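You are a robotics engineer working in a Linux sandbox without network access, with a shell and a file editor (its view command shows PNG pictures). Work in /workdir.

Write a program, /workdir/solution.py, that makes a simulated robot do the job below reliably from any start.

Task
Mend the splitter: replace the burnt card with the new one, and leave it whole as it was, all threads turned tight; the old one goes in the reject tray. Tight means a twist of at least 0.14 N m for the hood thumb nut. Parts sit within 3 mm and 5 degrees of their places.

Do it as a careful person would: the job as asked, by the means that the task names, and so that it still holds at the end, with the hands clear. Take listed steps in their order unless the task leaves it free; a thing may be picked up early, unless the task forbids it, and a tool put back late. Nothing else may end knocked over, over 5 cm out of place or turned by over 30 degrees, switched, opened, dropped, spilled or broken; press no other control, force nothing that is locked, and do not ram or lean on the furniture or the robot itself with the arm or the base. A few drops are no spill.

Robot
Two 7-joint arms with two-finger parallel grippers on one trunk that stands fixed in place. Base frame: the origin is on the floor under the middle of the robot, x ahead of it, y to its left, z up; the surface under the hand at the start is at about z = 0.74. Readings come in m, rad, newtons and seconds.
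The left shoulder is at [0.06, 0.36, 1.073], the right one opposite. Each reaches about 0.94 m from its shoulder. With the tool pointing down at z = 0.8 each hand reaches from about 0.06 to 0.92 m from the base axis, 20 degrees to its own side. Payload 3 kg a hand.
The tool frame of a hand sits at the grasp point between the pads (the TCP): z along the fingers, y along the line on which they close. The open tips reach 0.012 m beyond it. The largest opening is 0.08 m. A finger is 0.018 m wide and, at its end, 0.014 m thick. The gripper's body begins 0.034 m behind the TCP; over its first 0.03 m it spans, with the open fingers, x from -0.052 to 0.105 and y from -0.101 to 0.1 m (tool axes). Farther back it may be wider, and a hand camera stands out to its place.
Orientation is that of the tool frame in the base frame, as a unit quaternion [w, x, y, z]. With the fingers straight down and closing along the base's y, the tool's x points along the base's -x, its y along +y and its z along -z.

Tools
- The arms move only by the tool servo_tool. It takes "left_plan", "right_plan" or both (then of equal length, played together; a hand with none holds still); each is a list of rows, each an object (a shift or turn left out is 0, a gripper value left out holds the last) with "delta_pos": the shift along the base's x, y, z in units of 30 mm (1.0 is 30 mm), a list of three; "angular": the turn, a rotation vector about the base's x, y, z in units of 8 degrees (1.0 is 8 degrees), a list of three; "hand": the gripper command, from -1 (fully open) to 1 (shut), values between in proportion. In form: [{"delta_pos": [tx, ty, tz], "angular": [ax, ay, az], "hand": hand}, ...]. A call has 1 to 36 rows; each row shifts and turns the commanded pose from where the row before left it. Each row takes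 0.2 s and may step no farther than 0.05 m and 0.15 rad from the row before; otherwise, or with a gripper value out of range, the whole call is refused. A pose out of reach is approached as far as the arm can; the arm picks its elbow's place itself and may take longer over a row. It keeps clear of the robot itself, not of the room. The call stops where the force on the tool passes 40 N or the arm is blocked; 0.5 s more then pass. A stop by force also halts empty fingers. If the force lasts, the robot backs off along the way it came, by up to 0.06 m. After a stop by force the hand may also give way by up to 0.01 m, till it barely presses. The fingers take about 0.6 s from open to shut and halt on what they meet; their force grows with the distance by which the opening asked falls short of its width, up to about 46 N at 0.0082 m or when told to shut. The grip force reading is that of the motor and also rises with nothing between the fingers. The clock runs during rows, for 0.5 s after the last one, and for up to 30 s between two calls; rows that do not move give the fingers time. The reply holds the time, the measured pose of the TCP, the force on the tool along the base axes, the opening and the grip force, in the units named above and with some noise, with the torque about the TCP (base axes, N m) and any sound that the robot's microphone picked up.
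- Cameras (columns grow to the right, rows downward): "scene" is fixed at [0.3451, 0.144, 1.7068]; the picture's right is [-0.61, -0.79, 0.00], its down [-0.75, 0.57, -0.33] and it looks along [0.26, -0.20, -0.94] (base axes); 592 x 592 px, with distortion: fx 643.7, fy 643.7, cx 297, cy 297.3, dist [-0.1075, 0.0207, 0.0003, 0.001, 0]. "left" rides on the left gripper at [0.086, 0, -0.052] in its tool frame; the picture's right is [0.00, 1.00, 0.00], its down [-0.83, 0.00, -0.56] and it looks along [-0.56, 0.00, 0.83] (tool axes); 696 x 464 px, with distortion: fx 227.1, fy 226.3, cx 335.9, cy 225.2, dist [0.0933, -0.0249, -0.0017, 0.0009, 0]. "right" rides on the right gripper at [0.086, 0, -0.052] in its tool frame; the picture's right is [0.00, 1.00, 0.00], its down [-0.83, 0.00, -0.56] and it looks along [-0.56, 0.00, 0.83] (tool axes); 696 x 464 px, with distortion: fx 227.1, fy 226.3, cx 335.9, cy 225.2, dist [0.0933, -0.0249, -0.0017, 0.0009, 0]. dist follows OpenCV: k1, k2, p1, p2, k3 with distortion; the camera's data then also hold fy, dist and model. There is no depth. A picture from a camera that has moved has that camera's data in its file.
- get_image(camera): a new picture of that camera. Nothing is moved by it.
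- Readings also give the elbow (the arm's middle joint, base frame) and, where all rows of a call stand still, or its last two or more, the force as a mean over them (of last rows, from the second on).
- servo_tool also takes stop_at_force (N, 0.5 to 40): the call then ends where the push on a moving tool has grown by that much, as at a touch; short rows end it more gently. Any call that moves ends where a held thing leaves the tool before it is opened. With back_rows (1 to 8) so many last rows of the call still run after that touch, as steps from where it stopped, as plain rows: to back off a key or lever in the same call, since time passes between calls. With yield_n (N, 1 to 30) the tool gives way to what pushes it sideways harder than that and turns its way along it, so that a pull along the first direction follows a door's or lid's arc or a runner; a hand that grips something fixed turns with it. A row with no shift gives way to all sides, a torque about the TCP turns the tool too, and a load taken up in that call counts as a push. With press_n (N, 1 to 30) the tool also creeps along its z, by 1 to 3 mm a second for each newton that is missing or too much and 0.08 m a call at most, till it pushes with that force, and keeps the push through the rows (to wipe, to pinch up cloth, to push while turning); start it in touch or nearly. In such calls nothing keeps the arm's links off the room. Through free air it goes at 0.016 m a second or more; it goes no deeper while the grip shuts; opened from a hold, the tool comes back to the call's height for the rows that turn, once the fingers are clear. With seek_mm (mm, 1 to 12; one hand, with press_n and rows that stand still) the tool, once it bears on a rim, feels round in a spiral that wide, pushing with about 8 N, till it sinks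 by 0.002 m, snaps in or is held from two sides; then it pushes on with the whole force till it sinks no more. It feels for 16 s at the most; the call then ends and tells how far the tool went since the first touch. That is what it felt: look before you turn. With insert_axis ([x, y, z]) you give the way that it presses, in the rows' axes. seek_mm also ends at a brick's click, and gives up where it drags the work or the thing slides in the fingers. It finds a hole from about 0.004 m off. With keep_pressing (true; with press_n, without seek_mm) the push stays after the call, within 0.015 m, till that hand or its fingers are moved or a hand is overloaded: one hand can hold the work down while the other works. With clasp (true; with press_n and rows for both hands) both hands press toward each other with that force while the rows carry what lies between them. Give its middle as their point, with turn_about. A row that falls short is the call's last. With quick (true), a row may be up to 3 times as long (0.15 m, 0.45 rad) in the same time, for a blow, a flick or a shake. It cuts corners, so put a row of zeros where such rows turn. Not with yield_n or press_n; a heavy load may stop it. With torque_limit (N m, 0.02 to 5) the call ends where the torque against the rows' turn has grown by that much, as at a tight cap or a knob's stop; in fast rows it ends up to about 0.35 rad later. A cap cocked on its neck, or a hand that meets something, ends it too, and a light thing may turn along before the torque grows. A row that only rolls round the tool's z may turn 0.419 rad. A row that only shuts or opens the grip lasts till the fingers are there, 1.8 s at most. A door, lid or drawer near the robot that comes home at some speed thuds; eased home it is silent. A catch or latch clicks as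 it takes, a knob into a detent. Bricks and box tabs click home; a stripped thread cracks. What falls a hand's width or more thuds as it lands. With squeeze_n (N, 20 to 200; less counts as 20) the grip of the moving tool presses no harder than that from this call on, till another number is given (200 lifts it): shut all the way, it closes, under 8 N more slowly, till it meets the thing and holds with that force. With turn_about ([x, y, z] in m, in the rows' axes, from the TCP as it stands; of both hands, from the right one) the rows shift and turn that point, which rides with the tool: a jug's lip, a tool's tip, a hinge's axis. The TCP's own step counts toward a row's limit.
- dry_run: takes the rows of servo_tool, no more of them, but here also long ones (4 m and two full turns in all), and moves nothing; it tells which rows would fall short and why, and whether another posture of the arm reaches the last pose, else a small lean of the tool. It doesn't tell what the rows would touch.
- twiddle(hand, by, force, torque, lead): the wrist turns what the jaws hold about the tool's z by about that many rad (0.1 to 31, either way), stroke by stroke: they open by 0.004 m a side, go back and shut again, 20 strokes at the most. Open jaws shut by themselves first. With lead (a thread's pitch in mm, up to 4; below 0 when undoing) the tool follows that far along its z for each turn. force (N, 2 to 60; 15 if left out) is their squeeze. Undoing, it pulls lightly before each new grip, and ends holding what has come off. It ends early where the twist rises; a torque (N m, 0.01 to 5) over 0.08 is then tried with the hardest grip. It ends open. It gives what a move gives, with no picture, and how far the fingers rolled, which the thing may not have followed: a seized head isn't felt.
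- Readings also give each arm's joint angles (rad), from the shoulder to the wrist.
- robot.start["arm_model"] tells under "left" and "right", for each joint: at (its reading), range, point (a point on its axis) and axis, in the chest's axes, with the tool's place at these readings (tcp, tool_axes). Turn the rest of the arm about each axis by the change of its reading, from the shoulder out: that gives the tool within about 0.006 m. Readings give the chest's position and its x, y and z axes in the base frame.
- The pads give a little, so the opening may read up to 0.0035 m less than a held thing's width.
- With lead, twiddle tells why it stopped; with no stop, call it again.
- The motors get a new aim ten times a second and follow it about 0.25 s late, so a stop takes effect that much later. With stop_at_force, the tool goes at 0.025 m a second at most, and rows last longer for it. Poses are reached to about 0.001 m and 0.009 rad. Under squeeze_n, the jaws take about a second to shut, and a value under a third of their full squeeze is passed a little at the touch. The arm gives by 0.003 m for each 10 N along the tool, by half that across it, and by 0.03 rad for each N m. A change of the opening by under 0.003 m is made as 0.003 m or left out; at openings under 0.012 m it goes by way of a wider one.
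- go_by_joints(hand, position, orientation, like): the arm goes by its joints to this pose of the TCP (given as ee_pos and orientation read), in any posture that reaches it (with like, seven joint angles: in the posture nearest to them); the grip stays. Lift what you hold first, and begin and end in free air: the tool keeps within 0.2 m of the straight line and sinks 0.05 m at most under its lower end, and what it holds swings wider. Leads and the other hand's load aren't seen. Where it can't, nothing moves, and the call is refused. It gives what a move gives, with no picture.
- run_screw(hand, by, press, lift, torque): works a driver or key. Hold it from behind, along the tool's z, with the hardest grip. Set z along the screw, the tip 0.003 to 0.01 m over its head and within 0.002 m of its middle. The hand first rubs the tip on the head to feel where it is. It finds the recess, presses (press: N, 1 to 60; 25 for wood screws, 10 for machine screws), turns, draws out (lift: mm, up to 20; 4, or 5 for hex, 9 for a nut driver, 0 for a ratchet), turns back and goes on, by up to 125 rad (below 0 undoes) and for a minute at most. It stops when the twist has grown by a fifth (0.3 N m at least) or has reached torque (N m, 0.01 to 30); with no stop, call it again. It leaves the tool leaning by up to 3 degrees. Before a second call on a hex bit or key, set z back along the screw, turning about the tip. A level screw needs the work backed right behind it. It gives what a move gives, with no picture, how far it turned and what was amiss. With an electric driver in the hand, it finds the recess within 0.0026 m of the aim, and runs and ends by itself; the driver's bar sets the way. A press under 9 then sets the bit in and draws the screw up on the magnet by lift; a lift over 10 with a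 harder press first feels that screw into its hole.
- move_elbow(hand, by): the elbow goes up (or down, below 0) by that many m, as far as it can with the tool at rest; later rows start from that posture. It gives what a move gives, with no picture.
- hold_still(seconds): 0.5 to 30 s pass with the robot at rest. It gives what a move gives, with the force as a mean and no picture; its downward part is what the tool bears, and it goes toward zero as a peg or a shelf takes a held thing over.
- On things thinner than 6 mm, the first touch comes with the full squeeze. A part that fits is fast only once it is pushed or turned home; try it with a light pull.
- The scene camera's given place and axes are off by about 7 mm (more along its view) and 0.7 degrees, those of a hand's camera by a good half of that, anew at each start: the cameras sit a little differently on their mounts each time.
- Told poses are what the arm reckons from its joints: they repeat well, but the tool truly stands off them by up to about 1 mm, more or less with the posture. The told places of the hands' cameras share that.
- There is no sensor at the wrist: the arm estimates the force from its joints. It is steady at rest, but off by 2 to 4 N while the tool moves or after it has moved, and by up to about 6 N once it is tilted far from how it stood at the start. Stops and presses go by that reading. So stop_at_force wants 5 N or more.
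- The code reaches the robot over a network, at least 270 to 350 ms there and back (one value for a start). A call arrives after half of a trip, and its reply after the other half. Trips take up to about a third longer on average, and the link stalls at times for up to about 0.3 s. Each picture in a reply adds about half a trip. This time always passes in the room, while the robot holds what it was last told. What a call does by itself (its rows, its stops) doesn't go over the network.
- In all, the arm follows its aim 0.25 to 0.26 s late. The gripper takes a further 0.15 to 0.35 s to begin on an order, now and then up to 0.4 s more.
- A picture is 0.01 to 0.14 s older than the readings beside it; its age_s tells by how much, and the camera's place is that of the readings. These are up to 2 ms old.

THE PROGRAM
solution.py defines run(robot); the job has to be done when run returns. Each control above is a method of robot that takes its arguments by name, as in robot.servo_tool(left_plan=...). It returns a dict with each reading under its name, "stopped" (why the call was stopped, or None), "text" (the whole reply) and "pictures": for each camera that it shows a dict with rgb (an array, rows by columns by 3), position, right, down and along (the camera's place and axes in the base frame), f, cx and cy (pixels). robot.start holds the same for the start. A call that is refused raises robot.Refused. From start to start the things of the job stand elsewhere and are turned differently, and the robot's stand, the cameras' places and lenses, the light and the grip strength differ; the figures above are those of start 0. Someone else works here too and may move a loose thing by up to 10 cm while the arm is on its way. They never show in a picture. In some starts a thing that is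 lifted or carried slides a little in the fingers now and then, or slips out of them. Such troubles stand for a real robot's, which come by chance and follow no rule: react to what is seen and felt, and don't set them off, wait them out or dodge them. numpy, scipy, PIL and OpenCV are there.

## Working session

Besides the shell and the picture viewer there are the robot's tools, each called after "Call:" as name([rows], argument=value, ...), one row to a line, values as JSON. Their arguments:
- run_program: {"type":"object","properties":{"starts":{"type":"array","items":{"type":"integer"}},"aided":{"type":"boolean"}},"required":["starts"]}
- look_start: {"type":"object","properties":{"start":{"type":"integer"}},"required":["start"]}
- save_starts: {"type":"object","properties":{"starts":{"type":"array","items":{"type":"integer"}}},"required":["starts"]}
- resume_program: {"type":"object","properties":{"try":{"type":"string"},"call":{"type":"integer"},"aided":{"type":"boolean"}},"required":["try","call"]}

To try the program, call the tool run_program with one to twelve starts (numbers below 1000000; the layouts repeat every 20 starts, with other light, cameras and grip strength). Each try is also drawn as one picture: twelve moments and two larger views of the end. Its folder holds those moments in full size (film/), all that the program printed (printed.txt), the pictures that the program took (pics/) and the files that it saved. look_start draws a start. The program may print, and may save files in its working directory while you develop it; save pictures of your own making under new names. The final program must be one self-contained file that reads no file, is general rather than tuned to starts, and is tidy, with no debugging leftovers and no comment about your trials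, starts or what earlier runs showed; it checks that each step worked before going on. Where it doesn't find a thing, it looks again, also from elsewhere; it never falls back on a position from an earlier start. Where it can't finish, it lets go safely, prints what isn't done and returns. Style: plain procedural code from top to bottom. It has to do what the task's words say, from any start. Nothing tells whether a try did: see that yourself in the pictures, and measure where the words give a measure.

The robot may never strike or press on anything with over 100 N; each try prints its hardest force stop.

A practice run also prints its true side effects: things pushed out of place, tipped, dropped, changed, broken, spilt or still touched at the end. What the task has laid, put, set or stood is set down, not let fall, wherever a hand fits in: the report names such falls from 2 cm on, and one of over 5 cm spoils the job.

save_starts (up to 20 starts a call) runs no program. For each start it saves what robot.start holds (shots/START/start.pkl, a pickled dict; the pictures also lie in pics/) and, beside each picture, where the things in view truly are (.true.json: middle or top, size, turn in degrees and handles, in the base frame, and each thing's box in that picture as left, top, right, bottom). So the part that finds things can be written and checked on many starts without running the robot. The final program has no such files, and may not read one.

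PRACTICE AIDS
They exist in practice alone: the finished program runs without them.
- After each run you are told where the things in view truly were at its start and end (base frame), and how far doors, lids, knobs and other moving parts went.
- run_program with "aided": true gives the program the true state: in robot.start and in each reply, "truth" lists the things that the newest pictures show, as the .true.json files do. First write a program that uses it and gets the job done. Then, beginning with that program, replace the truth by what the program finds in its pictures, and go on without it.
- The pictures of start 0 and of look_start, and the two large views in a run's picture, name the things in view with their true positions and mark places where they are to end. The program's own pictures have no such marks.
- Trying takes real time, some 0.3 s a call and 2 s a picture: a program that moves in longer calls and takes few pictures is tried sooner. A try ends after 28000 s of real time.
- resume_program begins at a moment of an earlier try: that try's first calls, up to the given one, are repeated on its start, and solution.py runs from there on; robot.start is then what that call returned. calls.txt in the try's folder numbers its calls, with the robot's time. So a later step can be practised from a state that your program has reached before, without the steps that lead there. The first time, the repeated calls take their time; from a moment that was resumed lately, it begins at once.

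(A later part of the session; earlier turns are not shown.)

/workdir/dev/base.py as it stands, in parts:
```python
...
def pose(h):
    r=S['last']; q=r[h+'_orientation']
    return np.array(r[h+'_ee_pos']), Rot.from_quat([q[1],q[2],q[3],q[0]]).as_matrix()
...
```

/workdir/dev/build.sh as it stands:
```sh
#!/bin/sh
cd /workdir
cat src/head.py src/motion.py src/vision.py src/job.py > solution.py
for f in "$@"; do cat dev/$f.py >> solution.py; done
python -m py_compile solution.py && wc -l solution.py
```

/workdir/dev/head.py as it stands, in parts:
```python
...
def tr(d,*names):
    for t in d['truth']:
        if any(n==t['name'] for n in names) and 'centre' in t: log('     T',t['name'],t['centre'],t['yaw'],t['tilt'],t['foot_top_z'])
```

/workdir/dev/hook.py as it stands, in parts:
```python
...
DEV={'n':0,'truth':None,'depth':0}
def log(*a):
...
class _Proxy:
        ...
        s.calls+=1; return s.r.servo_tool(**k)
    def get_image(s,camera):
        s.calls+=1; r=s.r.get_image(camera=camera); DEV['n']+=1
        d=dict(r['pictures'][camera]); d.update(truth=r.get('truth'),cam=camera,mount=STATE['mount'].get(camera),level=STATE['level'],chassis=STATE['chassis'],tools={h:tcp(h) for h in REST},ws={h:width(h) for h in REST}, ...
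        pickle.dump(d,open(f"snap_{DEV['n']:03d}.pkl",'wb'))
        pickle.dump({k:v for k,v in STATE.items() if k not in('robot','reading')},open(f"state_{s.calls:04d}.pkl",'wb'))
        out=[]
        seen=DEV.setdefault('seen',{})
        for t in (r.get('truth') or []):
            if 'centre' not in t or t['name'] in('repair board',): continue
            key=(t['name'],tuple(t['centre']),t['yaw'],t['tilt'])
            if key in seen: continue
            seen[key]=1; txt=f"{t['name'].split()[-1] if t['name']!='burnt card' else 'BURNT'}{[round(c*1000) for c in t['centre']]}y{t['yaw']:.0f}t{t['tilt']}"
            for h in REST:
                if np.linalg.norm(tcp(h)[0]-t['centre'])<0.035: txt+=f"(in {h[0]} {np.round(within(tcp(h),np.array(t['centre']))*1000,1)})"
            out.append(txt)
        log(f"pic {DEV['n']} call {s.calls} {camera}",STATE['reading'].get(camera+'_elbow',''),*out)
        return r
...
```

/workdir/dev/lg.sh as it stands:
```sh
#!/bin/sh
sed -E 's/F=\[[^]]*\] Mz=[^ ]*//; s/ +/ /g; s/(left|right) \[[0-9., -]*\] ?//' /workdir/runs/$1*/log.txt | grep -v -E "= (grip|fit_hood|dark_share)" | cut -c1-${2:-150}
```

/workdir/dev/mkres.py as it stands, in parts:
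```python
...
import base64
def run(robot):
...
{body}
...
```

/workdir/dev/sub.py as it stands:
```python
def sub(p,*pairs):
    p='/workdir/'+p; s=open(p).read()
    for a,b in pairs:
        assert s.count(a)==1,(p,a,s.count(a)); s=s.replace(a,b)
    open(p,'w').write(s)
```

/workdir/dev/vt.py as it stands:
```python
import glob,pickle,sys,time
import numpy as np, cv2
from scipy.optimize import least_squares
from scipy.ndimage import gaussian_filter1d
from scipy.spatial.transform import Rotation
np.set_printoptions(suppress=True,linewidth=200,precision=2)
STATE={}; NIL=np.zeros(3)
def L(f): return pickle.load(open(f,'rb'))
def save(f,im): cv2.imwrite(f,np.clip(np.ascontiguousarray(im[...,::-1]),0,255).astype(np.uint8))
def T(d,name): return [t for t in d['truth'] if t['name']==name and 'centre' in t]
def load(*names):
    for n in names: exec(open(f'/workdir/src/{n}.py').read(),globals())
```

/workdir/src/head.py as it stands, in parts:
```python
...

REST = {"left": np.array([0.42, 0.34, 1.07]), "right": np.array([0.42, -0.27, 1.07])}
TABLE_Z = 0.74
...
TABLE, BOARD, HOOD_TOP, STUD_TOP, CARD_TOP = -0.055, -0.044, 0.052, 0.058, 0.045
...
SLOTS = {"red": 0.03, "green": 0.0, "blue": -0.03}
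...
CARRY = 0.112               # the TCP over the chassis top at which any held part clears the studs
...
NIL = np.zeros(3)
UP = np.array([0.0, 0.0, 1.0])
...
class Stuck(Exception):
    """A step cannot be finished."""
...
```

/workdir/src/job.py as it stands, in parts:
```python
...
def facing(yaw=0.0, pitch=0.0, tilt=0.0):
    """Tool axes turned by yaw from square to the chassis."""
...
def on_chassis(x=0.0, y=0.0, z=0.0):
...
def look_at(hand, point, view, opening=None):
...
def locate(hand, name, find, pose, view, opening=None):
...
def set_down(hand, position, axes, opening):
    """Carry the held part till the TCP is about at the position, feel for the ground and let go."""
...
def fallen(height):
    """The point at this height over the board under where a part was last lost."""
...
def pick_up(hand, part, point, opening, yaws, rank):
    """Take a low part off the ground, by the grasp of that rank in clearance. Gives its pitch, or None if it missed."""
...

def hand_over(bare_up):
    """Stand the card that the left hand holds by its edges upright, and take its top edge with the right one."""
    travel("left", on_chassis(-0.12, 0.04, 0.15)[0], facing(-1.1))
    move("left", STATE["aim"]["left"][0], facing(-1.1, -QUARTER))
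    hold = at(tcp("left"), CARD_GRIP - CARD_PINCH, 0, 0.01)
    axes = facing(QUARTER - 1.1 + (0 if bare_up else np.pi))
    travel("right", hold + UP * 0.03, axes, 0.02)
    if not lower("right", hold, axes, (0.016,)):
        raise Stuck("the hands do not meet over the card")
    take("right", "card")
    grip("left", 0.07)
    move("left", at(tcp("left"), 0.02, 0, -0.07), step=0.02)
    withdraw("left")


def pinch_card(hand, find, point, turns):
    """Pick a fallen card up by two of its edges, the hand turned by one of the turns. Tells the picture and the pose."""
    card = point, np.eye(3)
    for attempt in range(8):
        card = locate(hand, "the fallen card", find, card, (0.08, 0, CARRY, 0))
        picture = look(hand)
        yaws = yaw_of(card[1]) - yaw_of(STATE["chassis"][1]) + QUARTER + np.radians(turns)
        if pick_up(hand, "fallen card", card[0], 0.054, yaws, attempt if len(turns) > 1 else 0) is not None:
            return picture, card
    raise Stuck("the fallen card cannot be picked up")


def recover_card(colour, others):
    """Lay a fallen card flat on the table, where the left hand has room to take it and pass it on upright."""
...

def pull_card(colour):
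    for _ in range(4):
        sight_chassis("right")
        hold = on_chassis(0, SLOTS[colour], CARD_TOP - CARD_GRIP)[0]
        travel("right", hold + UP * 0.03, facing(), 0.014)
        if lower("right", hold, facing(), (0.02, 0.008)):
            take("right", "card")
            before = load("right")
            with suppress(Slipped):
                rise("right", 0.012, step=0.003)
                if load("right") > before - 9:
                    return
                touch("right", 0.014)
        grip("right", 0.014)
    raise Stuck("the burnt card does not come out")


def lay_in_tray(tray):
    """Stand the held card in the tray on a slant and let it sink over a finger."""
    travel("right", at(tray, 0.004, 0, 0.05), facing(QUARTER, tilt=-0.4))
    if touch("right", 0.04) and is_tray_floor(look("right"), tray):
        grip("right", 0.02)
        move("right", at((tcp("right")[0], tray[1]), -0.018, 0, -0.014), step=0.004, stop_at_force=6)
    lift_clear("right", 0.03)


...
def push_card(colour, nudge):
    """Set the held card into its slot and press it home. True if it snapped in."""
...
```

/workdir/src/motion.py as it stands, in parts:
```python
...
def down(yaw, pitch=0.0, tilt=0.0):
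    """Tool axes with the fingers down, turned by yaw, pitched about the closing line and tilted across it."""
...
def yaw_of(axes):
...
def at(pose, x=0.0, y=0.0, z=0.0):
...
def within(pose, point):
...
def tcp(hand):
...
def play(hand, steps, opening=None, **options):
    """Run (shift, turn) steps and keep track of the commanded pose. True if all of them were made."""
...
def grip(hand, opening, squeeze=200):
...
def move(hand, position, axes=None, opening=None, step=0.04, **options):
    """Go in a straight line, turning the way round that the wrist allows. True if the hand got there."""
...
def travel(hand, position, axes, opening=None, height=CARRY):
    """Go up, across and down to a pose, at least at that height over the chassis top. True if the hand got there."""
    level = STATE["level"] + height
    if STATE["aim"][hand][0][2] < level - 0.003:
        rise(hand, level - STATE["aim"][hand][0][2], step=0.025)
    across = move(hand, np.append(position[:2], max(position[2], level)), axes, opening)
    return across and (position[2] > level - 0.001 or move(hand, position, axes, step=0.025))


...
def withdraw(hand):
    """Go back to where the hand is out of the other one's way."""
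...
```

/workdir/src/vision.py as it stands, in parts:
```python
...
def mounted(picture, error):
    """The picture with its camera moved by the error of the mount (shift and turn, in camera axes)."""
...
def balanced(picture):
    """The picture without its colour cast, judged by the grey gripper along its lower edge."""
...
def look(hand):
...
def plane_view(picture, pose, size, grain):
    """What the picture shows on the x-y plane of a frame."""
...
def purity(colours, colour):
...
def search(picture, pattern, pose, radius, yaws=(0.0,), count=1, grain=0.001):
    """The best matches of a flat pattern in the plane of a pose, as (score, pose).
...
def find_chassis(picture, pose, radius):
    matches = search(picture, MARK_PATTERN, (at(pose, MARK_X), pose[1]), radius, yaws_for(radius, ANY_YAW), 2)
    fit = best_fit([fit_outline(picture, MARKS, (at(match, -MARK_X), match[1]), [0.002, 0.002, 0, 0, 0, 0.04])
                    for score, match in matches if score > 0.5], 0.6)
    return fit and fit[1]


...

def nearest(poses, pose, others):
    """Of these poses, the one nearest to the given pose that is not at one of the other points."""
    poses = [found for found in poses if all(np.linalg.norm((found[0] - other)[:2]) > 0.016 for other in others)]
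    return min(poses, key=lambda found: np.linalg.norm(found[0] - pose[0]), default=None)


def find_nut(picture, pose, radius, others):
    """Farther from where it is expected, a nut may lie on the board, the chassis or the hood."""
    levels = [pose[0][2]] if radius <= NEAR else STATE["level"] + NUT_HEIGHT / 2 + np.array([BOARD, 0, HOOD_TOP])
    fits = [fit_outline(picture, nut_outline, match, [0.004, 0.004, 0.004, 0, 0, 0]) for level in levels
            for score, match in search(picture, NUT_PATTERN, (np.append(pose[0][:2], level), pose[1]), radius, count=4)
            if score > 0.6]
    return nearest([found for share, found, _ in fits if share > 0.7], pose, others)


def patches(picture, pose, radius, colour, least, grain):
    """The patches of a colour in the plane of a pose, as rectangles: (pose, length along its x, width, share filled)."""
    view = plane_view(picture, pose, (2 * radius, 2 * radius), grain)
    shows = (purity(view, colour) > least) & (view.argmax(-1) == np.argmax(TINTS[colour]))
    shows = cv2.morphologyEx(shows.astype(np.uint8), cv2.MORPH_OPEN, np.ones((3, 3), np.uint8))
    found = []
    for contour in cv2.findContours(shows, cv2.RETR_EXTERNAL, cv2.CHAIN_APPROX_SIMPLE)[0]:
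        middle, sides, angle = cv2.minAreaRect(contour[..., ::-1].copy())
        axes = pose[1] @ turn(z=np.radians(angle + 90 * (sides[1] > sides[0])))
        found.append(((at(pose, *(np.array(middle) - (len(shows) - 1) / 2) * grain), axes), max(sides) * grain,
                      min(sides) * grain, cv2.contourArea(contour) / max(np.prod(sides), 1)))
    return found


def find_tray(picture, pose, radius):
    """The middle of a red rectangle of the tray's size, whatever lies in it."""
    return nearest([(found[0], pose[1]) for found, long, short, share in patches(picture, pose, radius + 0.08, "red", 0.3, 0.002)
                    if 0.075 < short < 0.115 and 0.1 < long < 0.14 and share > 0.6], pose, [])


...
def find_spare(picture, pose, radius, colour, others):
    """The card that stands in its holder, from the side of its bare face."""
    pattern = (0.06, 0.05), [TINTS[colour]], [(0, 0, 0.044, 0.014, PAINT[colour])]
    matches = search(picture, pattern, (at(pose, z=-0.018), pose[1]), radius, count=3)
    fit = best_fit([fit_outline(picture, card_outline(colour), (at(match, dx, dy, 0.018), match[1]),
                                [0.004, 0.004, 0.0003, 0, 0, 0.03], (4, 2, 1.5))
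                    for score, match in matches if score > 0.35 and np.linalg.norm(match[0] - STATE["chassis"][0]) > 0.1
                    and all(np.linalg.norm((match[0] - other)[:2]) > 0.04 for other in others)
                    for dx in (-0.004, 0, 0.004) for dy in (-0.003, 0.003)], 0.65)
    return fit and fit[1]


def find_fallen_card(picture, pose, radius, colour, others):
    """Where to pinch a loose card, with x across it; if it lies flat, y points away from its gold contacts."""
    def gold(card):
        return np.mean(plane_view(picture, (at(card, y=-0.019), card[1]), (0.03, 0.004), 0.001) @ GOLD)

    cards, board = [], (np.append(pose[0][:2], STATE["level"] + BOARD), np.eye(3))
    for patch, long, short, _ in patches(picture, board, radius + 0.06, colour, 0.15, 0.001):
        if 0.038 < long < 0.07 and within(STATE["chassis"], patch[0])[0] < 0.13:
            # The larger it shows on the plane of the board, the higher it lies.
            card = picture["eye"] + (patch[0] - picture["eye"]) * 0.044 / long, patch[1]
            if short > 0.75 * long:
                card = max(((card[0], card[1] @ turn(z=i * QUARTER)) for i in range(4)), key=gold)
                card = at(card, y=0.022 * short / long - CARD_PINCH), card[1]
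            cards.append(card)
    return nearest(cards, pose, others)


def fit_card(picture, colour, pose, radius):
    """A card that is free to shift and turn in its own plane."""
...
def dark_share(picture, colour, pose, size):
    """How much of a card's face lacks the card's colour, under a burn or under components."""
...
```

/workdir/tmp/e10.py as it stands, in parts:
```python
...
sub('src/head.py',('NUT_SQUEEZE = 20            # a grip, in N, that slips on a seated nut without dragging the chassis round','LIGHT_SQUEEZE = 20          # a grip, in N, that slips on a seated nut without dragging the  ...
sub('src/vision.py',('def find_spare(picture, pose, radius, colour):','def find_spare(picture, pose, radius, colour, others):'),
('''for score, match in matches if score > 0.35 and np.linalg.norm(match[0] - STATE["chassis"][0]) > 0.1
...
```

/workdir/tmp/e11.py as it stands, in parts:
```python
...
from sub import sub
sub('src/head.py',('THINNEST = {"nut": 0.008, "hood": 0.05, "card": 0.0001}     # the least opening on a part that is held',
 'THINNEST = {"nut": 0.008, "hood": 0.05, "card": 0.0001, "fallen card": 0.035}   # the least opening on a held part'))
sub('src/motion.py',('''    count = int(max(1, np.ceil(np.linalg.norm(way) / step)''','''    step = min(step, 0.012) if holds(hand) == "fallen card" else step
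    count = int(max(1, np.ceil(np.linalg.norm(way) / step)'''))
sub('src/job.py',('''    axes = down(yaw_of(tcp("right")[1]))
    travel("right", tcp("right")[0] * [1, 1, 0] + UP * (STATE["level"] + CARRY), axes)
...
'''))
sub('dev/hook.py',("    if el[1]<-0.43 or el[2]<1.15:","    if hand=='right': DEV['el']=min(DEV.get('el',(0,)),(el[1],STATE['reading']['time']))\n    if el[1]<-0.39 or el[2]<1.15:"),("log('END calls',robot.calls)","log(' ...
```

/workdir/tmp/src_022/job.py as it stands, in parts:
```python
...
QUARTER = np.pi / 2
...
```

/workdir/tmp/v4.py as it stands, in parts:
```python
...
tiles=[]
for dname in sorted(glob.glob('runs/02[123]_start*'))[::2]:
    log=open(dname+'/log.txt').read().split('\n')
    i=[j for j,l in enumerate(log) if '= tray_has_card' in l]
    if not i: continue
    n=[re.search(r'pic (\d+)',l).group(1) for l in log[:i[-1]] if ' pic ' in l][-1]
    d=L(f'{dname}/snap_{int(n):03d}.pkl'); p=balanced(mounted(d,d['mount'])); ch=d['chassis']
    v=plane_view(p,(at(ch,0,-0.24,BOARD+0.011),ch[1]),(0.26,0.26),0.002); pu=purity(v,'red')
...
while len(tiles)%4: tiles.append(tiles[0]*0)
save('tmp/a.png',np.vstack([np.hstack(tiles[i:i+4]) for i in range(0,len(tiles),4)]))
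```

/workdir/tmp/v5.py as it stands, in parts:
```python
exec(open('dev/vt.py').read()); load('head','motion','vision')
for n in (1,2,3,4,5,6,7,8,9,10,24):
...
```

```bash
cd /workdir && grep ELBOW runs/027_start102/log.txt | cut -c1-150; cat > tmp/v6.py <<'E'
exec(open('dev/vt.py').read()); load('head','motion','vision')
import re
def rows(dname):
    for l in open(dname+'/log.txt'):
        m=re.search(r'pic (\d+) call \d+ right (\[.*?\])',l)
        if m:
            d=L(f'{dname}/snap_{int(m.group(1)):03d}.pkl'); p,R=d['tools']['right']; e=np.array(eval(m.group(2)))
            w=p-R[:,2]*0.21; s=np.array([0.06,-0.36,1.073]); n=np.cross(UP,w-s); n/=np.linalg.norm(n)
            yield m.group(1),p,round(np.degrees(yaw_of(R))),e,round(float((e-s)@n),3)
np.set_printoptions(precision=3)
for r in rows('runs/023_start125'): print(*r)
allr=[(r[3][1],dn[5:],*r) for dn in glob.glob('runs/02[123]_start*') for r in rows(dn)]
for r in sorted(allr,key=lambda r:r[0])[:6]: print(*r[1:])
d=L('runs/027_start102/snap_016.pkl'); p=balanced(mounted(d,d['mount'])); STATE.update(level=d['level'],chassis=d['chassis'])
pt=np.array([0.42,0.06,0.751]); print([(np.round(f[0][:2]*1000),round(l*1000),round(s*1000)) for f,l,s,_ in patches(p,(pt,np.eye(3)),0.1,'green',0.15,0.001)])
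v=plane_view(p,(pt,np.eye(3)),(0.1,0.1),0.00025); pu=purity(v,'green')
d2=L('runs/027_start102/snap_003.pkl')
save('tmp/a.png',np.hstack([v,np.repeat(np.clip(pu*1000,0,255)[...,None],3,2),d2['rgb'][:400]]))
E
python tmp/v6.py
```

```text
 553.2      ELBOW right [0.007, -0.423, 1.3889] [ 421.1 -226.8 1047.1]r[ 0.3 -0.3 -1.1]
9 [0.624 0.041 0.93 ] -9 [ 0.274 -0.242  1.29 ] -0.028
10 [ 0.595 -0.009  0.905] 8 [ 0.26  -0.268  1.315] -0.033
11 [0.595 0.111 0.905] -12 [ 0.276 -0.206  1.263] -0.027
12 [0.615 0.071 0.904] -55 [ 0.269 -0.209  1.274] -0.009
13 [0.616 0.071 0.904] 77 [ 0.301 -0.249  1.264] -0.06
14 [0.606 0.071 0.914] 163 [ 0.317 -0.281  1.258] -0.098
23 [0.616 0.072 0.906] 19 [ 0.322 -0.277  1.249] -0.096
24 [ 0.644 -0.151  0.907] 0 [ 0.281 -0.374  1.313] -0.088
25 [ 0.575 -0.149  1.004] 0 [ 0.178 -0.348  1.377] -0.034
26 [ 0.607 -0.164  0.907] 0 [ 0.254 -0.378  1.335] -0.082
27 [ 0.582 -0.163  0.793] 90 [ 0.301 -0.385  1.292] -0.122
28 [ 0.628 -0.163  0.907] 0 [ 0.267 -0.374  1.325] -0.081
29 [ 0.628 -0.162  0.907] 0 [ 0.267 -0.374  1.325] -0.081
30 [ 0.626 -0.019  0.907] 0 [ 0.303 -0.318  1.287] -0.09
31 [ 0.591 -0.031  0.907] 0 [ 0.284 -0.33   1.309] -0.092
32 [0.617 0.07  0.906] 20 [ 0.321 -0.276  1.25 ] -0.093
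022_start105 24 [ 0.583 -0.162  0.795] 90 [ 0.302 -0.395  1.29 ] -0.131
022_start111 24 [ 0.662 -0.135  0.794] 90 [ 0.334 -0.387  1.248] -0.133
023_start125 27 [ 0.582 -0.163  0.793] 90 [ 0.301 -0.385  1.292] -0.122
022_start105 25 [ 0.628 -0.162  0.907] 0 [ 0.271 -0.384  1.321] -0.092
022_start105 26 [ 0.628 -0.162  0.907] 0 [ 0.271 -0.384  1.321] -0.092
021_start17 25 [ 0.607 -0.163  0.792] 90 [ 0.309 -0.383  1.283] -0.118
[(array([431.,  73.]), 9, 5), (array([412.,  69.]), 27, 24), (array([404.,  48.]), 16, 10)]
```

View /workdir/tmp/a.png

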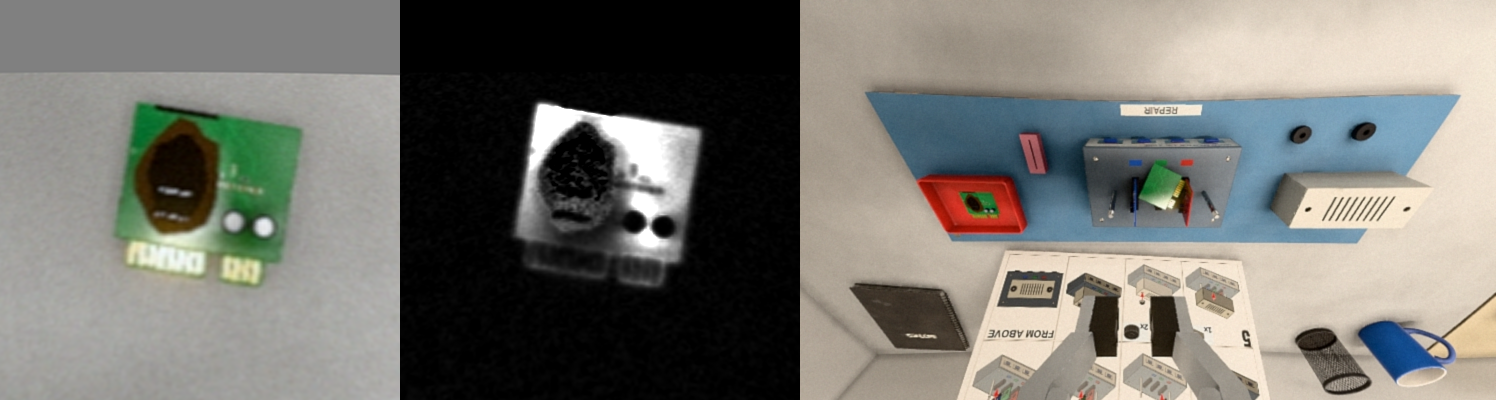

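```bash
cd /workdir && python - <<'E'
import sys; sys.path.insert(0,'dev')
from sub import sub
sub('dev/hook.py',("    def get_image(s,camera):","    def move_elbow(s,**k):\n        s.calls+=1; return s.r.move_elbow(**k)\n    def get_image(s,camera):"))
E
python dev/mkres.py 022_start102 234 "STATE['held']['right']='card'
def el(t): log(t,STATE['reading']['right_elbow'],_fmt(tcp('right')),STATE['reading']['right_joint angles'],_extra(STATE['reading']))
def up():
    STATE['reading']=robot.move_elbow(hand='right',by=0.15); el('  up')
el('start')
travel('right', on_chassis(0,-0.2,CARRY)[0], facing(0)); el('t'); up()
travel('right', on_chassis(0,-0.28,CARRY)[0], facing(QUARTER)); el('t90'); up()
travel('right', on_chassis(0,-0.28,CARRY)[0], facing(0)); el('t0'); up()
travel('right', on_chassis(0,0,CARRY)[0], facing(2.8)); el('t160'); up()
travel('right', REST['right'], facing(0)); el('rest'); up()
travel('right', on_chassis(0,0,CARRY)[0], facing(0)); el('t0'); up()
travel('right', REST['right'], facing(0)); el('rest'); up()
travel('right', on_chassis(-0.18,-0.06,CARRY)[0], facing(0)); el('t0'); up()
travel('right', REST['right'], facing(0)); el('rest'); up()"
```

```text
1198 solution.py
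/workdir/runs/022_start102/state_0227.pkl
```

Call:
resume_program(try="022_start102", call=234, aided=true)

```text
start 102: the program ran to its end; ended at 485 s after 20 calls; force stops 0; side effects: vs green is still touched; picture: runs/028_start102/film.png
truly, at the start (base frame, m): card hood middle [0.615, 0.12, 0.821], turned -90.0 degrees; card middle [0.58, -0.043, 0.777], turned -90.0 degrees; hood thumb nut middle [0.615, 0.176, 0.852], turned -90.0 degrees; hood thumb nut middle [0.615, 0.064, 0.852], turned -90.0 degrees; reject tray top [0.655, -0.135, 0.755], turned -90.0 degrees; splitter chassis middle [0.613, 0.12, 0.802], turned -90.0 degrees; reject tray middle [0.655, -0.135, 0.762], turned -90.0 degrees; repair board middle [0.625, 0.12, 0.751], turned -90.0 degrees; splitter leaflet middle [0.861, 0.069, 0.873], turned -93.0 degrees
truly, at the end (base frame, m): card hood middle [0.636, 0.361, 0.777], turned -90.0 degrees; card middle [0.615, 0.147, 0.819], turned -90.0 degrees; card middle [0.422, -0.274, 1.051], turned -90.0 degrees; card middle [0.615, 0.087, 0.819], turned -90.0 degrees; hood thumb nut middle [0.557, 0.289, 0.756], turned 81.0 degrees; hood thumb nut middle [0.556, 0.359, 0.756], turned 88.0 degrees; burnt card middle [0.659, -0.136, 0.759], turned -180.0 degrees; reject tray top [0.655, -0.135, 0.755], turned -90.0 degrees; reject tray middle [0.655, -0.135, 0.762], turned -90.0 degrees; splitter chassis middle [0.613, 0.12, 0.802], turned -90.0 degrees; repair board middle [0.625, 0.12, 0.751], turned -90.0 degrees
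```

```bash
cd /workdir && sed -E 's/ +/ /g' runs/028_start102/log.txt | cut -c1-230
```

```text
 441.3 start [0.3061, -0.3199, 1.2841] [578.4 -40.2 827. ]r[-0.1 0.2 0.7] [-0.023, 0.648, 0.592, 1.962, -0.55, 0.7, 0.895] []
 444.2 t [0.28, -0.344, 1.3141] [614.5 -79.7 907.4]r[0.5 0.1 0.3] [-0.164, 0.525, 0.679, 1.925, -0.426, 0.838, 0.737] []
 445.4 up [0.2749, -0.333, 1.318] [614.7 -79.3 907. ]r[0.5 0.1 0.3] [-0.091, 0.501, 0.599, 1.927, -0.37, 0.822, 0.702] ['right hand out of reach, approached as far as the arm can: row 1']
 448.7 ELBOW right [0.2669, -0.3949, 1.3228] [ 614.4 -159.7 907.1]r[ 0.4 0.1 90.5]
 448.7 t90 [0.2669, -0.3949, 1.3228] [ 614.4 -159.7 907.1]r[ 0.4 0.1 90.5] [-0.468, 0.506, 0.853, 2.04, -0.515, 0.826, -0.892] []
 450.2 up [0.2521, -0.3529, 1.337] [ 614.3 -159.8 907.4]r[ 0.4 0.1 90.2] [-0.194, 0.398, 0.557, 2.056, -0.293, 0.768, -1.031] ['right hand out of reach, approached as far as the arm can: row 1']
 453.4 t0 [0.2409, -0.326, 1.3431] [ 614.2 -160.6 907.4]r[ 0.3 -0.1 0.3] [0.058, 0.351, 0.295, 2.07, -0.143, 0.735, 0.436] []
 454.6 up [0.2409, -0.326, 1.3431] [ 614.2 -160.7 907.2]r[ 0.2 -0.1 0.6] [0.056, 0.351, 0.297, 2.07, -0.145, 0.735, 0.433] ['right hand out of reach, approached as far as the arm can: row 1']
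 459.4 t160 [0.3261, -0.244, 1.2218] [614.4 120.1 907.4]r[ -0.2 0.3 160.7] [0.225, 0.892, 0.702, 1.347, -0.599, 1.119, -1.799] []
 461.2 up [0.2821, -0.194, 1.2449] [614.3 120. 907.1]r[ 0.5 0.2 160.9] [0.593, 0.763, 0.161, 1.368, -0.126, 1.028, -2.032] ['right hand out of reach, approached as far as the arm can: row 1']
 466.3 ELBOW right [-0.0289, -0.397, 1.385] [ 421.2 -270.3 1070.9]r[ 0.2 -0.5 0.1]
 466.3 rest [-0.0289, -0.397, 1.385] [ 421.2 -270.3 1070.9]r[ 0.2 -0.5 0.1] [0.33, -0.553, -0.08, 2.613, -0.047, 1.073, 0.283] []
 467.4 up [-0.028, -0.3971, 1.385] [ 421.1 -270.3 1070.7]r[ 0. -0.3 0.3] [0.33, -0.552, -0.08, 2.611, -0.049, 1.075, 0.278] ['right hand out of reach, approached as far as the arm can: row 1']
 470.6 t0 [0.279, -0.192, 1.2472] [615.5 118.6 908.1]r[-0.1 -0.1 0.3] [0.614, 0.756, 0.131, 1.375, -0.108, 1.018, 0.763] []
 471.7 up [0.2791, -0.192, 1.248] [615.4 118.9 907.7]r[ 0.1 -0.3 0.3] [0.614, 0.752, 0.131, 1.382, -0.108, 1.009, 0.763] ['right hand out of reach, approached as far as the arm can: row 1']
 475.0 ELBOW right [-0.0288, -0.397, 1.3849] [ 420.9 -270.4 1071.4]r[ 0.1 -0.3 0.2]
 475.0 rest [-0.0288, -0.397, 1.3849] [ 420.9 -270.4 1071.4]r[ 0.1 -0.3 0.2] [0.328, -0.552, -0.079, 2.611, -0.045, 1.075, 0.278] []
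 476.2 up [-0.0279, -0.3969, 1.3848] [ 421. -270.2 1071.3]r[ 0. -0.3 0.3] [0.328, -0.552, -0.077, 2.609, -0.047, 1.077, 0.278] ['right hand out of reach, approached as far as the arm can: row 1']
 479.0 t0 [0.185, -0.2519, 1.3539] [435.1 59. 907.6]r[-0.2 -0.2 0.3] [0.585, 0.281, 0.258, 2.169, -0.117, 0.703, 0.918] []
 480.1 up [0.185, -0.252, 1.3551] [435.4 58.9 907.9]r[ 0.1 -0.3 0.3] [0.583, 0.279, 0.26, 2.173, -0.115, 0.698, 0.915] ['right hand out of reach, approached as far as the arm can: row 1']
 482.9 ELBOW right [-0.0299, -0.3961, 1.3851] [ 420.2 -270.7 1070.4]r[ 0.3 -0.5 0.5]
 482.9 rest [-0.0299, -0.3961, 1.3851] [ 420.2 -270.7 1070.4]r[ 0.3 -0.5 0.5] [0.319, -0.555, -0.073, 2.615, -0.04, 1.073, 0.269] []
 484.0 up [-0.0291, -0.396, 1.3848] [ 420.5 -270.6 1070.8]r[ 0. -0.3 0.2] [0.319, -0.552, -0.072, 2.611, -0.044, 1.075, 0.274] ['right hand out of reach, approached as far as the arm can: row 1']
 484.0 END 253
 484.0 pic 1 call 254 scene hood[636, 361, 777]y-90t0 card[615, 147, 819]y-90t0 card[422, -274, 1051]y-90t0(in r [-1.4 -3.4 19.8]) card[615, 87, 819]y-90t0 nut[557, 289, 756]y81t0 nut[556, 359, 756]y88t0 BURNT[659, -136, 759]y-180
```

```bash
cd /workdir && cat > tmp/e12.py <<'E'
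import sys,re; sys.path.insert(0,'dev')
from sub import sub
sub('src/head.py',('"right": np.array([0.42, -0.27, 1.07])','"right": np.array([0.52, -0.29, 1.07])'))
sub('src/motion.py',('''    across = move(hand''','''    if hand == "right":
        # This elbow creeps out toward the wall as the wrist turns; at its highest it is back in.
        STATE["reading"] = STATE["robot"].move_elbow(hand=hand, by=0.1)
    across = move(hand'''))
sub('src/vision.py',('''def nearest(poses, pose, others):
    """Of these poses, the one nearest to the given pose that is not at one of the other points."""
    poses = [found for found in poses if all(np.linalg.norm((found[0] - other)[:2]) > 0.016 for other in others)]
    return min(poses, key=lambda found: np.linalg.norm(found[0] - pose[0]), default=None)
''','''def apart(point, others, distance):
    return all(np.linalg.norm((point - other)[:2]) > distance for other in others)


def nearest(poses, pose):
    return min(poses, key=lambda found: np.linalg.norm(found[0] - pose[0]), default=None)
'''),('if share > 0.7], pose, others)','if share > 0.7 and apart(found[0], others, 0.014)], pose)'),
('share > 0.6], pose, [])','share > 0.6], pose)'),
('''    shows = cv2.morphologyEx(shows.astype(np.uint8), cv2.MORPH_OPEN, np.ones((3, 3), np.uint8))
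''','''    shows = cv2.medianBlur(shows.astype(np.uint8), 3)
'''),('colour, 0.15, 0.001):','colour, 0.07, 0.001):'),
('''and within(STATE["chassis"], patch[0])[0] < 0.13:''','''and within(STATE["chassis"], patch[0])[0] < 0.13 and apart(patch[0], others, 0.035):'''),
('return nearest(cards, pose, others)','return nearest(cards, pose)'),
('''for score, match in matches if score > 0.35 and np.linalg.norm(match[0] - STATE["chassis"][0]) > 0.1
                    and all(np.linalg.norm((match[0] - other)[:2]) > 0.04 for other in others)
''','''for score, match in matches
                    if score > 0.35 and apart(match[0], others, 0.04) and apart(match[0], STATE["chassis"][:1], 0.1)
'''))
E
python tmp/e12.py; cat > tmp/v5.py <<'E'
exec(open('dev/vt.py').read()); load('head','motion','vision')
import re
def t(run,n,pt,others):
    d=L(f'runs/{run}_start102/snap_{n:03d}.pkl'); p=balanced(mounted(d,d['mount'])); STATE.update(level=d['level'],chassis=d['chassis'])
    pt=np.array([*pt,0.754]); c=find_fallen_card(p,(pt,np.eye(3)),0.13,'green',others)
    print(run,n,c and (np.round(c[0]*1000).tolist(),round(np.degrees(yaw_of(c[1]))),round(dark_share(p,'green',(at(c,y=0.009),c[1]),(0.036,0.028)),2)),[(np.round(f[0][:2]*1000).tolist(),round(l*1000),round(s*1000)) for f,l,s,_ in patches(p,(pt,np.eye(3)),0.19,'green',0.07,0.001) if l>0.02])
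B=[np.array([0.655,-0.135,0.75])]
for n in (1,2,8,9,10): t('024',n,(0.614,-0.03),B)
t('024',24,(0.57,0.4),B)
for n in (11,20,21,22,24,25): t('026',n,(0.43,-0.03),B)
for n in (3,8,9,10,11): t('027',n,(0.61,0.12),B)
for n in (14,15): t('027',n,(0.66,-0.13),[])
for n in (16,17,18): t('027',n,(0.42,0.06),[])
for dname in sorted(glob.glob('runs/02[123]_start*')):
    log=open(dname+'/log.txt').read().split('\n')
    i=[j for j,l in enumerate(log) if '= tray_has_card' in l]
    if not i: continue
    ns=[re.search(r'pic (\d+)',l).group(1) for l in log[:i[-1]] if ' pic ' in l][-4:]
    out=[]
    for n in ns[::2]:
        d=L(f'{dname}/snap_{int(n):03d}.pkl'); p=balanced(mounted(d,d['mount'])); ch=d['chassis']
        tt=find_tray(p,(at(ch,0,-0.22,BOARD+0.011),ch[1]),0.13); tr=T(d,'reject tray')
        out.append(None if tt is None else round(np.linalg.norm(tt[0][:2]-tr[0]['centre'][:2])*1000) if tr else '?')
    print(*out,end=', ')
E
python tmp/v5.py
```

```text
024 1 ([636.0, -30.0, 779.0], -172, 0.0) [([657.0, -137.0], 43, 37), ([650.0, -46.0], 50, 47)]
024 2 ([629.0, -37.0, 790.0], -171, 0.0) [([658.0, -136.0], 42, 38), ([650.0, -45.0], 50, 46)]
024 8 ([648.0, -40.0, 764.0], -171, 0.0) [([657.0, -138.0], 43, 37), ([650.0, -47.0], 46, 45)]
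024 9 ([649.0, -42.0, 760.0], -170, 0.0) [([656.0, -138.0], 42, 36), ([650.0, -47.0], 45, 45)]
024 10 ([649.0, -42.0, 760.0], -170, 0.0) [([656.0, -138.0], 42, 37), ([650.0, -47.0], 45, 45)]
024 24 ([570.0, 397.0, 756.0], -63, 0.0) [([575.0, 399.0], 45, 45)]
026 11 ([425.0, -50.0, 746.0], -171, 0.0) [([426.0, -54.0], 43, 42)]
026 20 ([448.0, 41.0, 741.0], -156, 0.27) [([449.0, 36.0], 41, 40)]
026 21 ([448.0, 41.0, 741.0], -156, 0.27) [([449.0, 36.0], 41, 40)]
026 22 ([424.0, -36.0, 740.0], 174, 0.44) [([425.0, -34.0], 41, 23)]
026 24 ([425.0, -20.0, 739.0], 178, 0.14) [([425.0, -24.0], 41, 41)]
026 25 ([425.0, -20.0, 739.0], 178, 0.14) [([426.0, -24.0], 41, 40)]
027 3 ([573.0, 113.0, 863.0], 156, 0.34) [([621.0, 126.0], 68, 50)]
027 8 ([614.0, 189.0, 760.0], 0, 0.5) [([614.0, 194.0], 44, 32)]
027 9 ([571.0, 95.0, 857.0], 64, 0.49) [([613.0, 160.0], 67, 42)]
027 10 None []
027 11 None [([609.0, 186.0], 90, 43)]
027 14 ([664.0, -136.0, 751.0], 90, 0.57) [([658.0, -136.0], 43, 42)]
027 15 ([664.0, -136.0, 751.0], 90, 0.57) [([658.0, -136.0], 43, 42)]
027 16 ([424.0, 61.0, 741.0], 81, 0.58) [([416.0, 62.0], 42, 34)]
027 17 ([424.0, 60.0, 741.0], 80, 0.49) [([414.0, 61.0], 42, 41)]
027 18 ([424.0, 60.0, 743.0], 81, 0.59) [([416.0, 62.0], 42, 35)]
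3 3, 2 1, 3 2, 2 2, 2 2, 3 1, 4 3, 2 2, 4 3, 2 2, 2 1, 2 1, 3 1, 3 2, 4 4, 3 2, 3 3, 2 2, 3 2, 3 2, 4 2, 3 2, 4 3, 1 1, 2 2, 4 4, 2 2, 5 2, 3 2, 
```

```bash
cd /workdir && cat > tmp/v7.py <<'E'
exec(open('dev/vt.py').read()); load('head','motion','vision')
T_=[]
for run,n,pt in (('026',20,(0.45,0.036)),('026',24,(0.425,-0.024)),('027',3,(0.61,0.12)),('027',9,(0.61,0.15)),('027',11,(0.61,0.17))):
    d=L(f'runs/{run}_start102/snap_{n:03d}.pkl'); p=balanced(mounted(d,d['mount']))
    v=plane_view(p,(np.array([*pt,0.751]),np.eye(3)),(0.12,0.12),0.0005); m=(purity(v,'green')>0.07)&(v.argmax(-1)==1)
    T_.append(np.vstack([v,np.repeat(m[...,None]*255,3,2)]))
save('tmp/a.png',np.hstack(T_))
E
python tmp/v7.py
```

```text
(no output)
```

View /workdir/tmp/a.png

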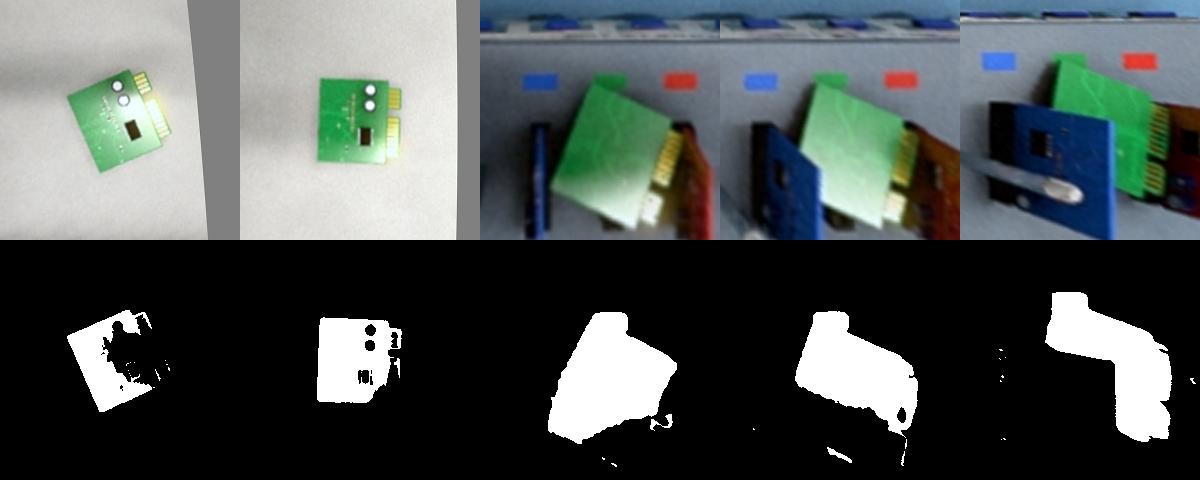

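```bash
cd /workdir && sed -i 's/colour, 0.07, 0.001):/colour, 0.025, 0.001):/' src/vision.py && sed -i "s/'green',0.07,/'green',0.025,/; /^for dname/,\$d" tmp/v5.py && python tmp/v5.py | cut -c1-130 | awk 'NR%2==0'
cat > dev/drop.sh <<'E'
#!/bin/sh
# drop.sh x y yaw : drop the new card from there
python dev/mkres.py 022_start102 234 "STATE['held']['right']='card'
travel('right', on_chassis($1,$2,${4:-CARRY})[0], facing($3))
grip('right',0.03); STATE['lost at']=tcp('right')[0]
play('right',[(NIL,NIL)]*5)
for _ in range(3):
    withdraw('left')
    with suppress(Slipped):
        recover_card('green', [on_chassis(0.04,-0.255,BOARD)[0]]); break
push_card('green',NIL); log('elbow',DEV.get('el'))"
E
dev/drop.sh 0 0 0.0
cat > dev/lg2.sh <<'E'
#!/bin/sh
/workdir/dev/lg.sh $1 400 | grep -E "card\[|BURNT\[|pick_up|SLIPPED|STUCK|EV|FULL|ELBOW|elbow|push_card|hand_over|nut\[|hood\[|lower .*False|_nut|_hood" | sed -E 's/ call [0-9]+//; s/card\[615, (147|87), 819\]y-90t0//g; s/(chassis|tray|notebook|leaflet)\[[^]]*\]y[-0-9]*t[0-9]*//g; s/ +/ /g' | cut -c1-${2:-150}
E
chmod +x dev/lg2.sh
```

```text
024 2 ([624.0, -45.0, 790.0], -81, 0.01) [([658.0, -136.0], 42, 38), ([650.0, -45.0], 50, 46)]
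024 9 ([649.0, -42.0, 760.0], -170, 0.0) [([656.0, -138.0], 42, 36), ([650.0, -47.0], 45, 45)]
024 24 ([570.0, 397.0, 756.0], -63, 0.0) [([575.0, 399.0], 45, 45)]
026 20 ([447.0, 41.0, 749.0], -156, 0.26) [([449.0, 37.0], 43, 42)]
026 22 ([425.0, -31.0, 746.0], 0, 0.43) [([425.0, -25.0], 43, 41)]
026 25 ([426.0, -19.0, 751.0], 180, 0.14) [([425.0, -24.0], 43, 42)]
027 8 ([611.0, 140.0, 804.0], 0, 0.59) [([612.0, 194.0], 56, 32), ([578.0, 163.0], 42, 9)]
027 10 None []
027 14 ([664.0, -136.0, 751.0], 90, 0.57) [([658.0, -136.0], 43, 42)]
027 16 ([425.0, 61.0, 750.0], 81, 0.56) [([419.0, 61.0], 43, 42)]
027 18 ([424.0, 61.0, 750.0], 81, 0.58) [([419.0, 62.0], 43, 42)]
1203 solution.py
/workdir/runs/022_start102/state_0227.pkl
```

Call:
resume_program(try="022_start102", call=234, aided=true)

```text
start 102: the program ran to its end; ended at 547 s after 59 calls; force stops 0; side effects: none; picture: runs/029_start102/film.png
truly, at the start (base frame, m): card hood middle [0.615, 0.12, 0.821], turned -90.0 degrees; card middle [0.58, -0.043, 0.777], turned -90.0 degrees; hood thumb nut middle [0.615, 0.176, 0.852], turned -90.0 degrees; hood thumb nut middle [0.615, 0.064, 0.852], turned -90.0 degrees; reject tray top [0.655, -0.135, 0.755], turned -90.0 degrees; splitter chassis middle [0.613, 0.12, 0.802], turned -90.0 degrees; reject tray middle [0.655, -0.135, 0.762], turned -90.0 degrees; repair board middle [0.625, 0.12, 0.751], turned -90.0 degrees; splitter leaflet middle [0.861, 0.069, 0.873], turned -93.0 degrees
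truly, at the end (base frame, m): card hood middle [0.636, 0.361, 0.777], turned -90.0 degrees; card middle [0.425, 0.035, 0.742], turned 15.0 degrees; card middle [0.616, 0.117, 0.82], turned -90.0 degrees; card middle [0.615, 0.087, 0.819], turned -90.0 degrees; hood thumb nut middle [0.558, 0.289, 0.756], turned 81.0 degrees; hood thumb nut middle [0.556, 0.359, 0.756], turned 88.0 degrees; burnt card middle [0.659, -0.136, 0.759], turned -179.0 degrees; reject tray top [0.655, -0.135, 0.755], turned -90.0 degrees; splitter chassis middle [0.614, 0.12, 0.802], turned -90.0 degrees; repair board middle [0.625, 0.12, 0.751], turned -90.0 degrees; reject tray middle [0.655, -0.135, 0.762], turned -90.0 degrees
```

```bash
cd /workdir && dev/lg2.sh 029 | head -50
```

```text
 453.3 pic 1 hood[636, 361, 777]y-90t0 card[615, 117, 820]y-90t0 nut[557, 289, 756]y81t0 nut[556, 359, 756]y88t0 BURNT[659, -136, 759]y-179t90 
 456.2 ELBOW [694.3 138.7 907.2]r[ 0.2 -0.1 0.2]
 456.2 EV r p=[694.3 138.7 907.2]r[ 0.2 -0.1 0.2] w=0.0296 g=0.1 {} ['right hand out of reach, approached as far as the arm can: row 1 (row 1: the arm
 457.4 ELBOW [694.3 138.5 907.3]r[ 0.2 -0.1 0.1]
 459.1 ELBOW [694.3 138.5 907.3]r[ 0.2 -0.1 0.1]
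 459.1 > pick_up right fallen card [619.3 144.7 741.3] 0.0540 . 0
 472.3 ELBOW [618.9 145.5 807.4]r[ -0.1 0.3 -96.8]
 472.3 EV r p=[618.9 145.5 807.4]r[ -0.1 0.3 -96.8] w=0.0538 g=0.0 {'stop_at_force': 12} ["stopped in row 8 (right hand): the force on the tool change
 472.3 = lower right -> False r p=[618.9 145.5 807.4]r[ -0.1 0.3 -96.8] w=0.0538 g=0.0
 473.8 ELBOW [618.8 145.5 807.4]r[ -0.1 0.3 -96.8]
 475.3 ELBOW [618.7 145.5 807.4]r[ -0.1 0.3 -96.8]
 476.3 ELBOW [618.7 145.5 807.4]r[ -0.1 0.3 -96.8]
 478.2 ELBOW [614.8 146.3 807.5]r[ -0.3 0.1 -96.3]
 478.2 EV r p=[614.8 146.3 807.5]r[ -0.3 0.1 -96.3] w=0.0432 g=18.7 {'squeeze_n': 20} ['heard: pop']
 479.9 ELBOW [614.8 146.2 808.9]r[ -0.6 0.4 -96.2]
 482.7 < pick_up -> 0 r p=[614.3 146.4 833.5]r[ -0.6 0.4 -96.2] w=0.0429 g=18.4
 517.9 pic 4 card[425, 35, 742]y15t92 card[616, 117, 820]y-90t0 nut[558, 289, 756]y81t0 
 545.6 STUCK the fallen card is not to be found
```

```bash
cd /workdir && cat > tmp/e13.py <<'E'
import sys,re; sys.path.insert(0,'dev')
from sub import sub
def cut(path,start,end,new):
    s=open(path).read(); i=s.index(start); j=s.index(end,i); open(path,'w').write(s[:i]+new+s[j:])
s=open('src/job.py').read()
i=s.index('def pull_card('); j=s.index('def lay_in_tray('); pull=s[i:j]; s=s[:i]+s[j:]
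s=s.replace('def hand_over(',pull.replace('the burnt card does not come out','the card does not come out of its slot')+'def hand_over(')
open('src/job.py','w').write(s)
cut('src/job.py','def pinch_card(','def lay_in_tray(','''def pinch_card(hand, colour, others, point, turns):
    """Pick a fallen card up by two edges, the hand turned by one of the turns. True if its bare face is up."""
    card = point, np.eye(3)
    for attempt in range(8):
        card = locate(hand, "the fallen card", partial(find_fallen_card, colour=colour, others=others), card,
                      (0.08, 0, CARRY, 0))
        bare_up = dark_share(look(hand), colour, (at(card, y=0.009), card[1]), (0.036, 0.028)) < 0.05
        point, opening = card[0], 0.054
        yaws = yaw_of(card[1]) - yaw_of(STATE["chassis"][1]) + QUARTER + np.radians(turns)
        x, y, _ = within(STATE["chassis"], point)
        if abs(x) < 0.05 and abs(y) < 0.06:
            # Among the other cards, the fingers shut along a lane between them.
            lanes = [lane for lane in np.arange(-0.06, 0.061, 0.002)
                     if all(abs(lane - SLOTS[other] + 0.002) > 0.016 for other in SLOTS if other != colour)]
            point = on_chassis(x, min(lanes, key=lambda lane: abs(lane - y)), 0.004)[0]
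            opening, yaws = 0.076, [-QUARTER, QUARTER]
        if pick_up(hand, "fallen card", point, opening, yaws, attempt % len(yaws)) is not None:
            return bare_up
    raise Stuck("the fallen card cannot be picked up")


def recover_card(colour, others):
    """Get a fallen card back into the right hand: from its slot, or by way of the table and the left hand."""
    slot = on_chassis(0, SLOTS[colour], CARD_TOP)
    standing = fit_card(look_at("right", slot[0], (0, 0, CARRY, -QUARTER), 0.014), colour, slot, 0.006)
    if standing and np.linalg.norm(standing[1][0] - slot[0]) < 0.005:
        return pull_card(colour)
    spot = on_chassis(-0.18, -0.06, TABLE)[0]
    pinch_card("right", colour, others, fallen(0.003), [0, 180, 90, 270])
    set_down("right", spot + UP * 0.03, down(yaw_of(tcp("right")[1])), 0.06)
    withdraw("right")
    return hand_over(pinch_card("left", colour, others, spot, [0]))


''')
E
python tmp/e13.py; cat > tmp/v8.py <<'E'
exec(open('dev/vt.py').read()); load('head','motion','vision')
import re
for dname in sorted(glob.glob('runs/02[23]_start*')):
    log=open(dname+'/log.txt').read().split('\n')
    i=[j for j,l in enumerate(log) if '< burnt_colour' in l]
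    if not i: continue
    n=[re.search(r'pic (\d+)',l).group(1) for l in log[:i[-1]] if ' pic ' in l][-1]
    d=L(f'{dname}/snap_{int(n):03d}.pkl'); p=balanced(mounted(d,d['mount'])); ch=d['chassis']; slot=(at(ch,0,0,CARD_TOP),ch[1])
    f=fit_card(p,'green',slot,0.006); print(f and (round(float(f[0]),2),round(float(np.linalg.norm(f[1][0]-slot[0]))*1000,1)),end=' ')
E
python tmp/v8.py; dev/drop.sh 0 0 0.0
```

```text
(0.84, 0.2) (0.81, 1.3) (0.88, 0.8) (0.88, 0.2) (0.81, 1.9) (0.84, 0.5) (0.83, 1.2) (0.91, 0.3) (0.83, 1.3) (0.91, 0.7) (0.83, 1.9) (0.89, 0.4) (0.73, 0.2) (0.88, 0.1) (0.81, 0.5) (0.81, 0.7) (0.91, 0.5) 1215 solution.py
/workdir/runs/022_start102/state_0227.pkl
```

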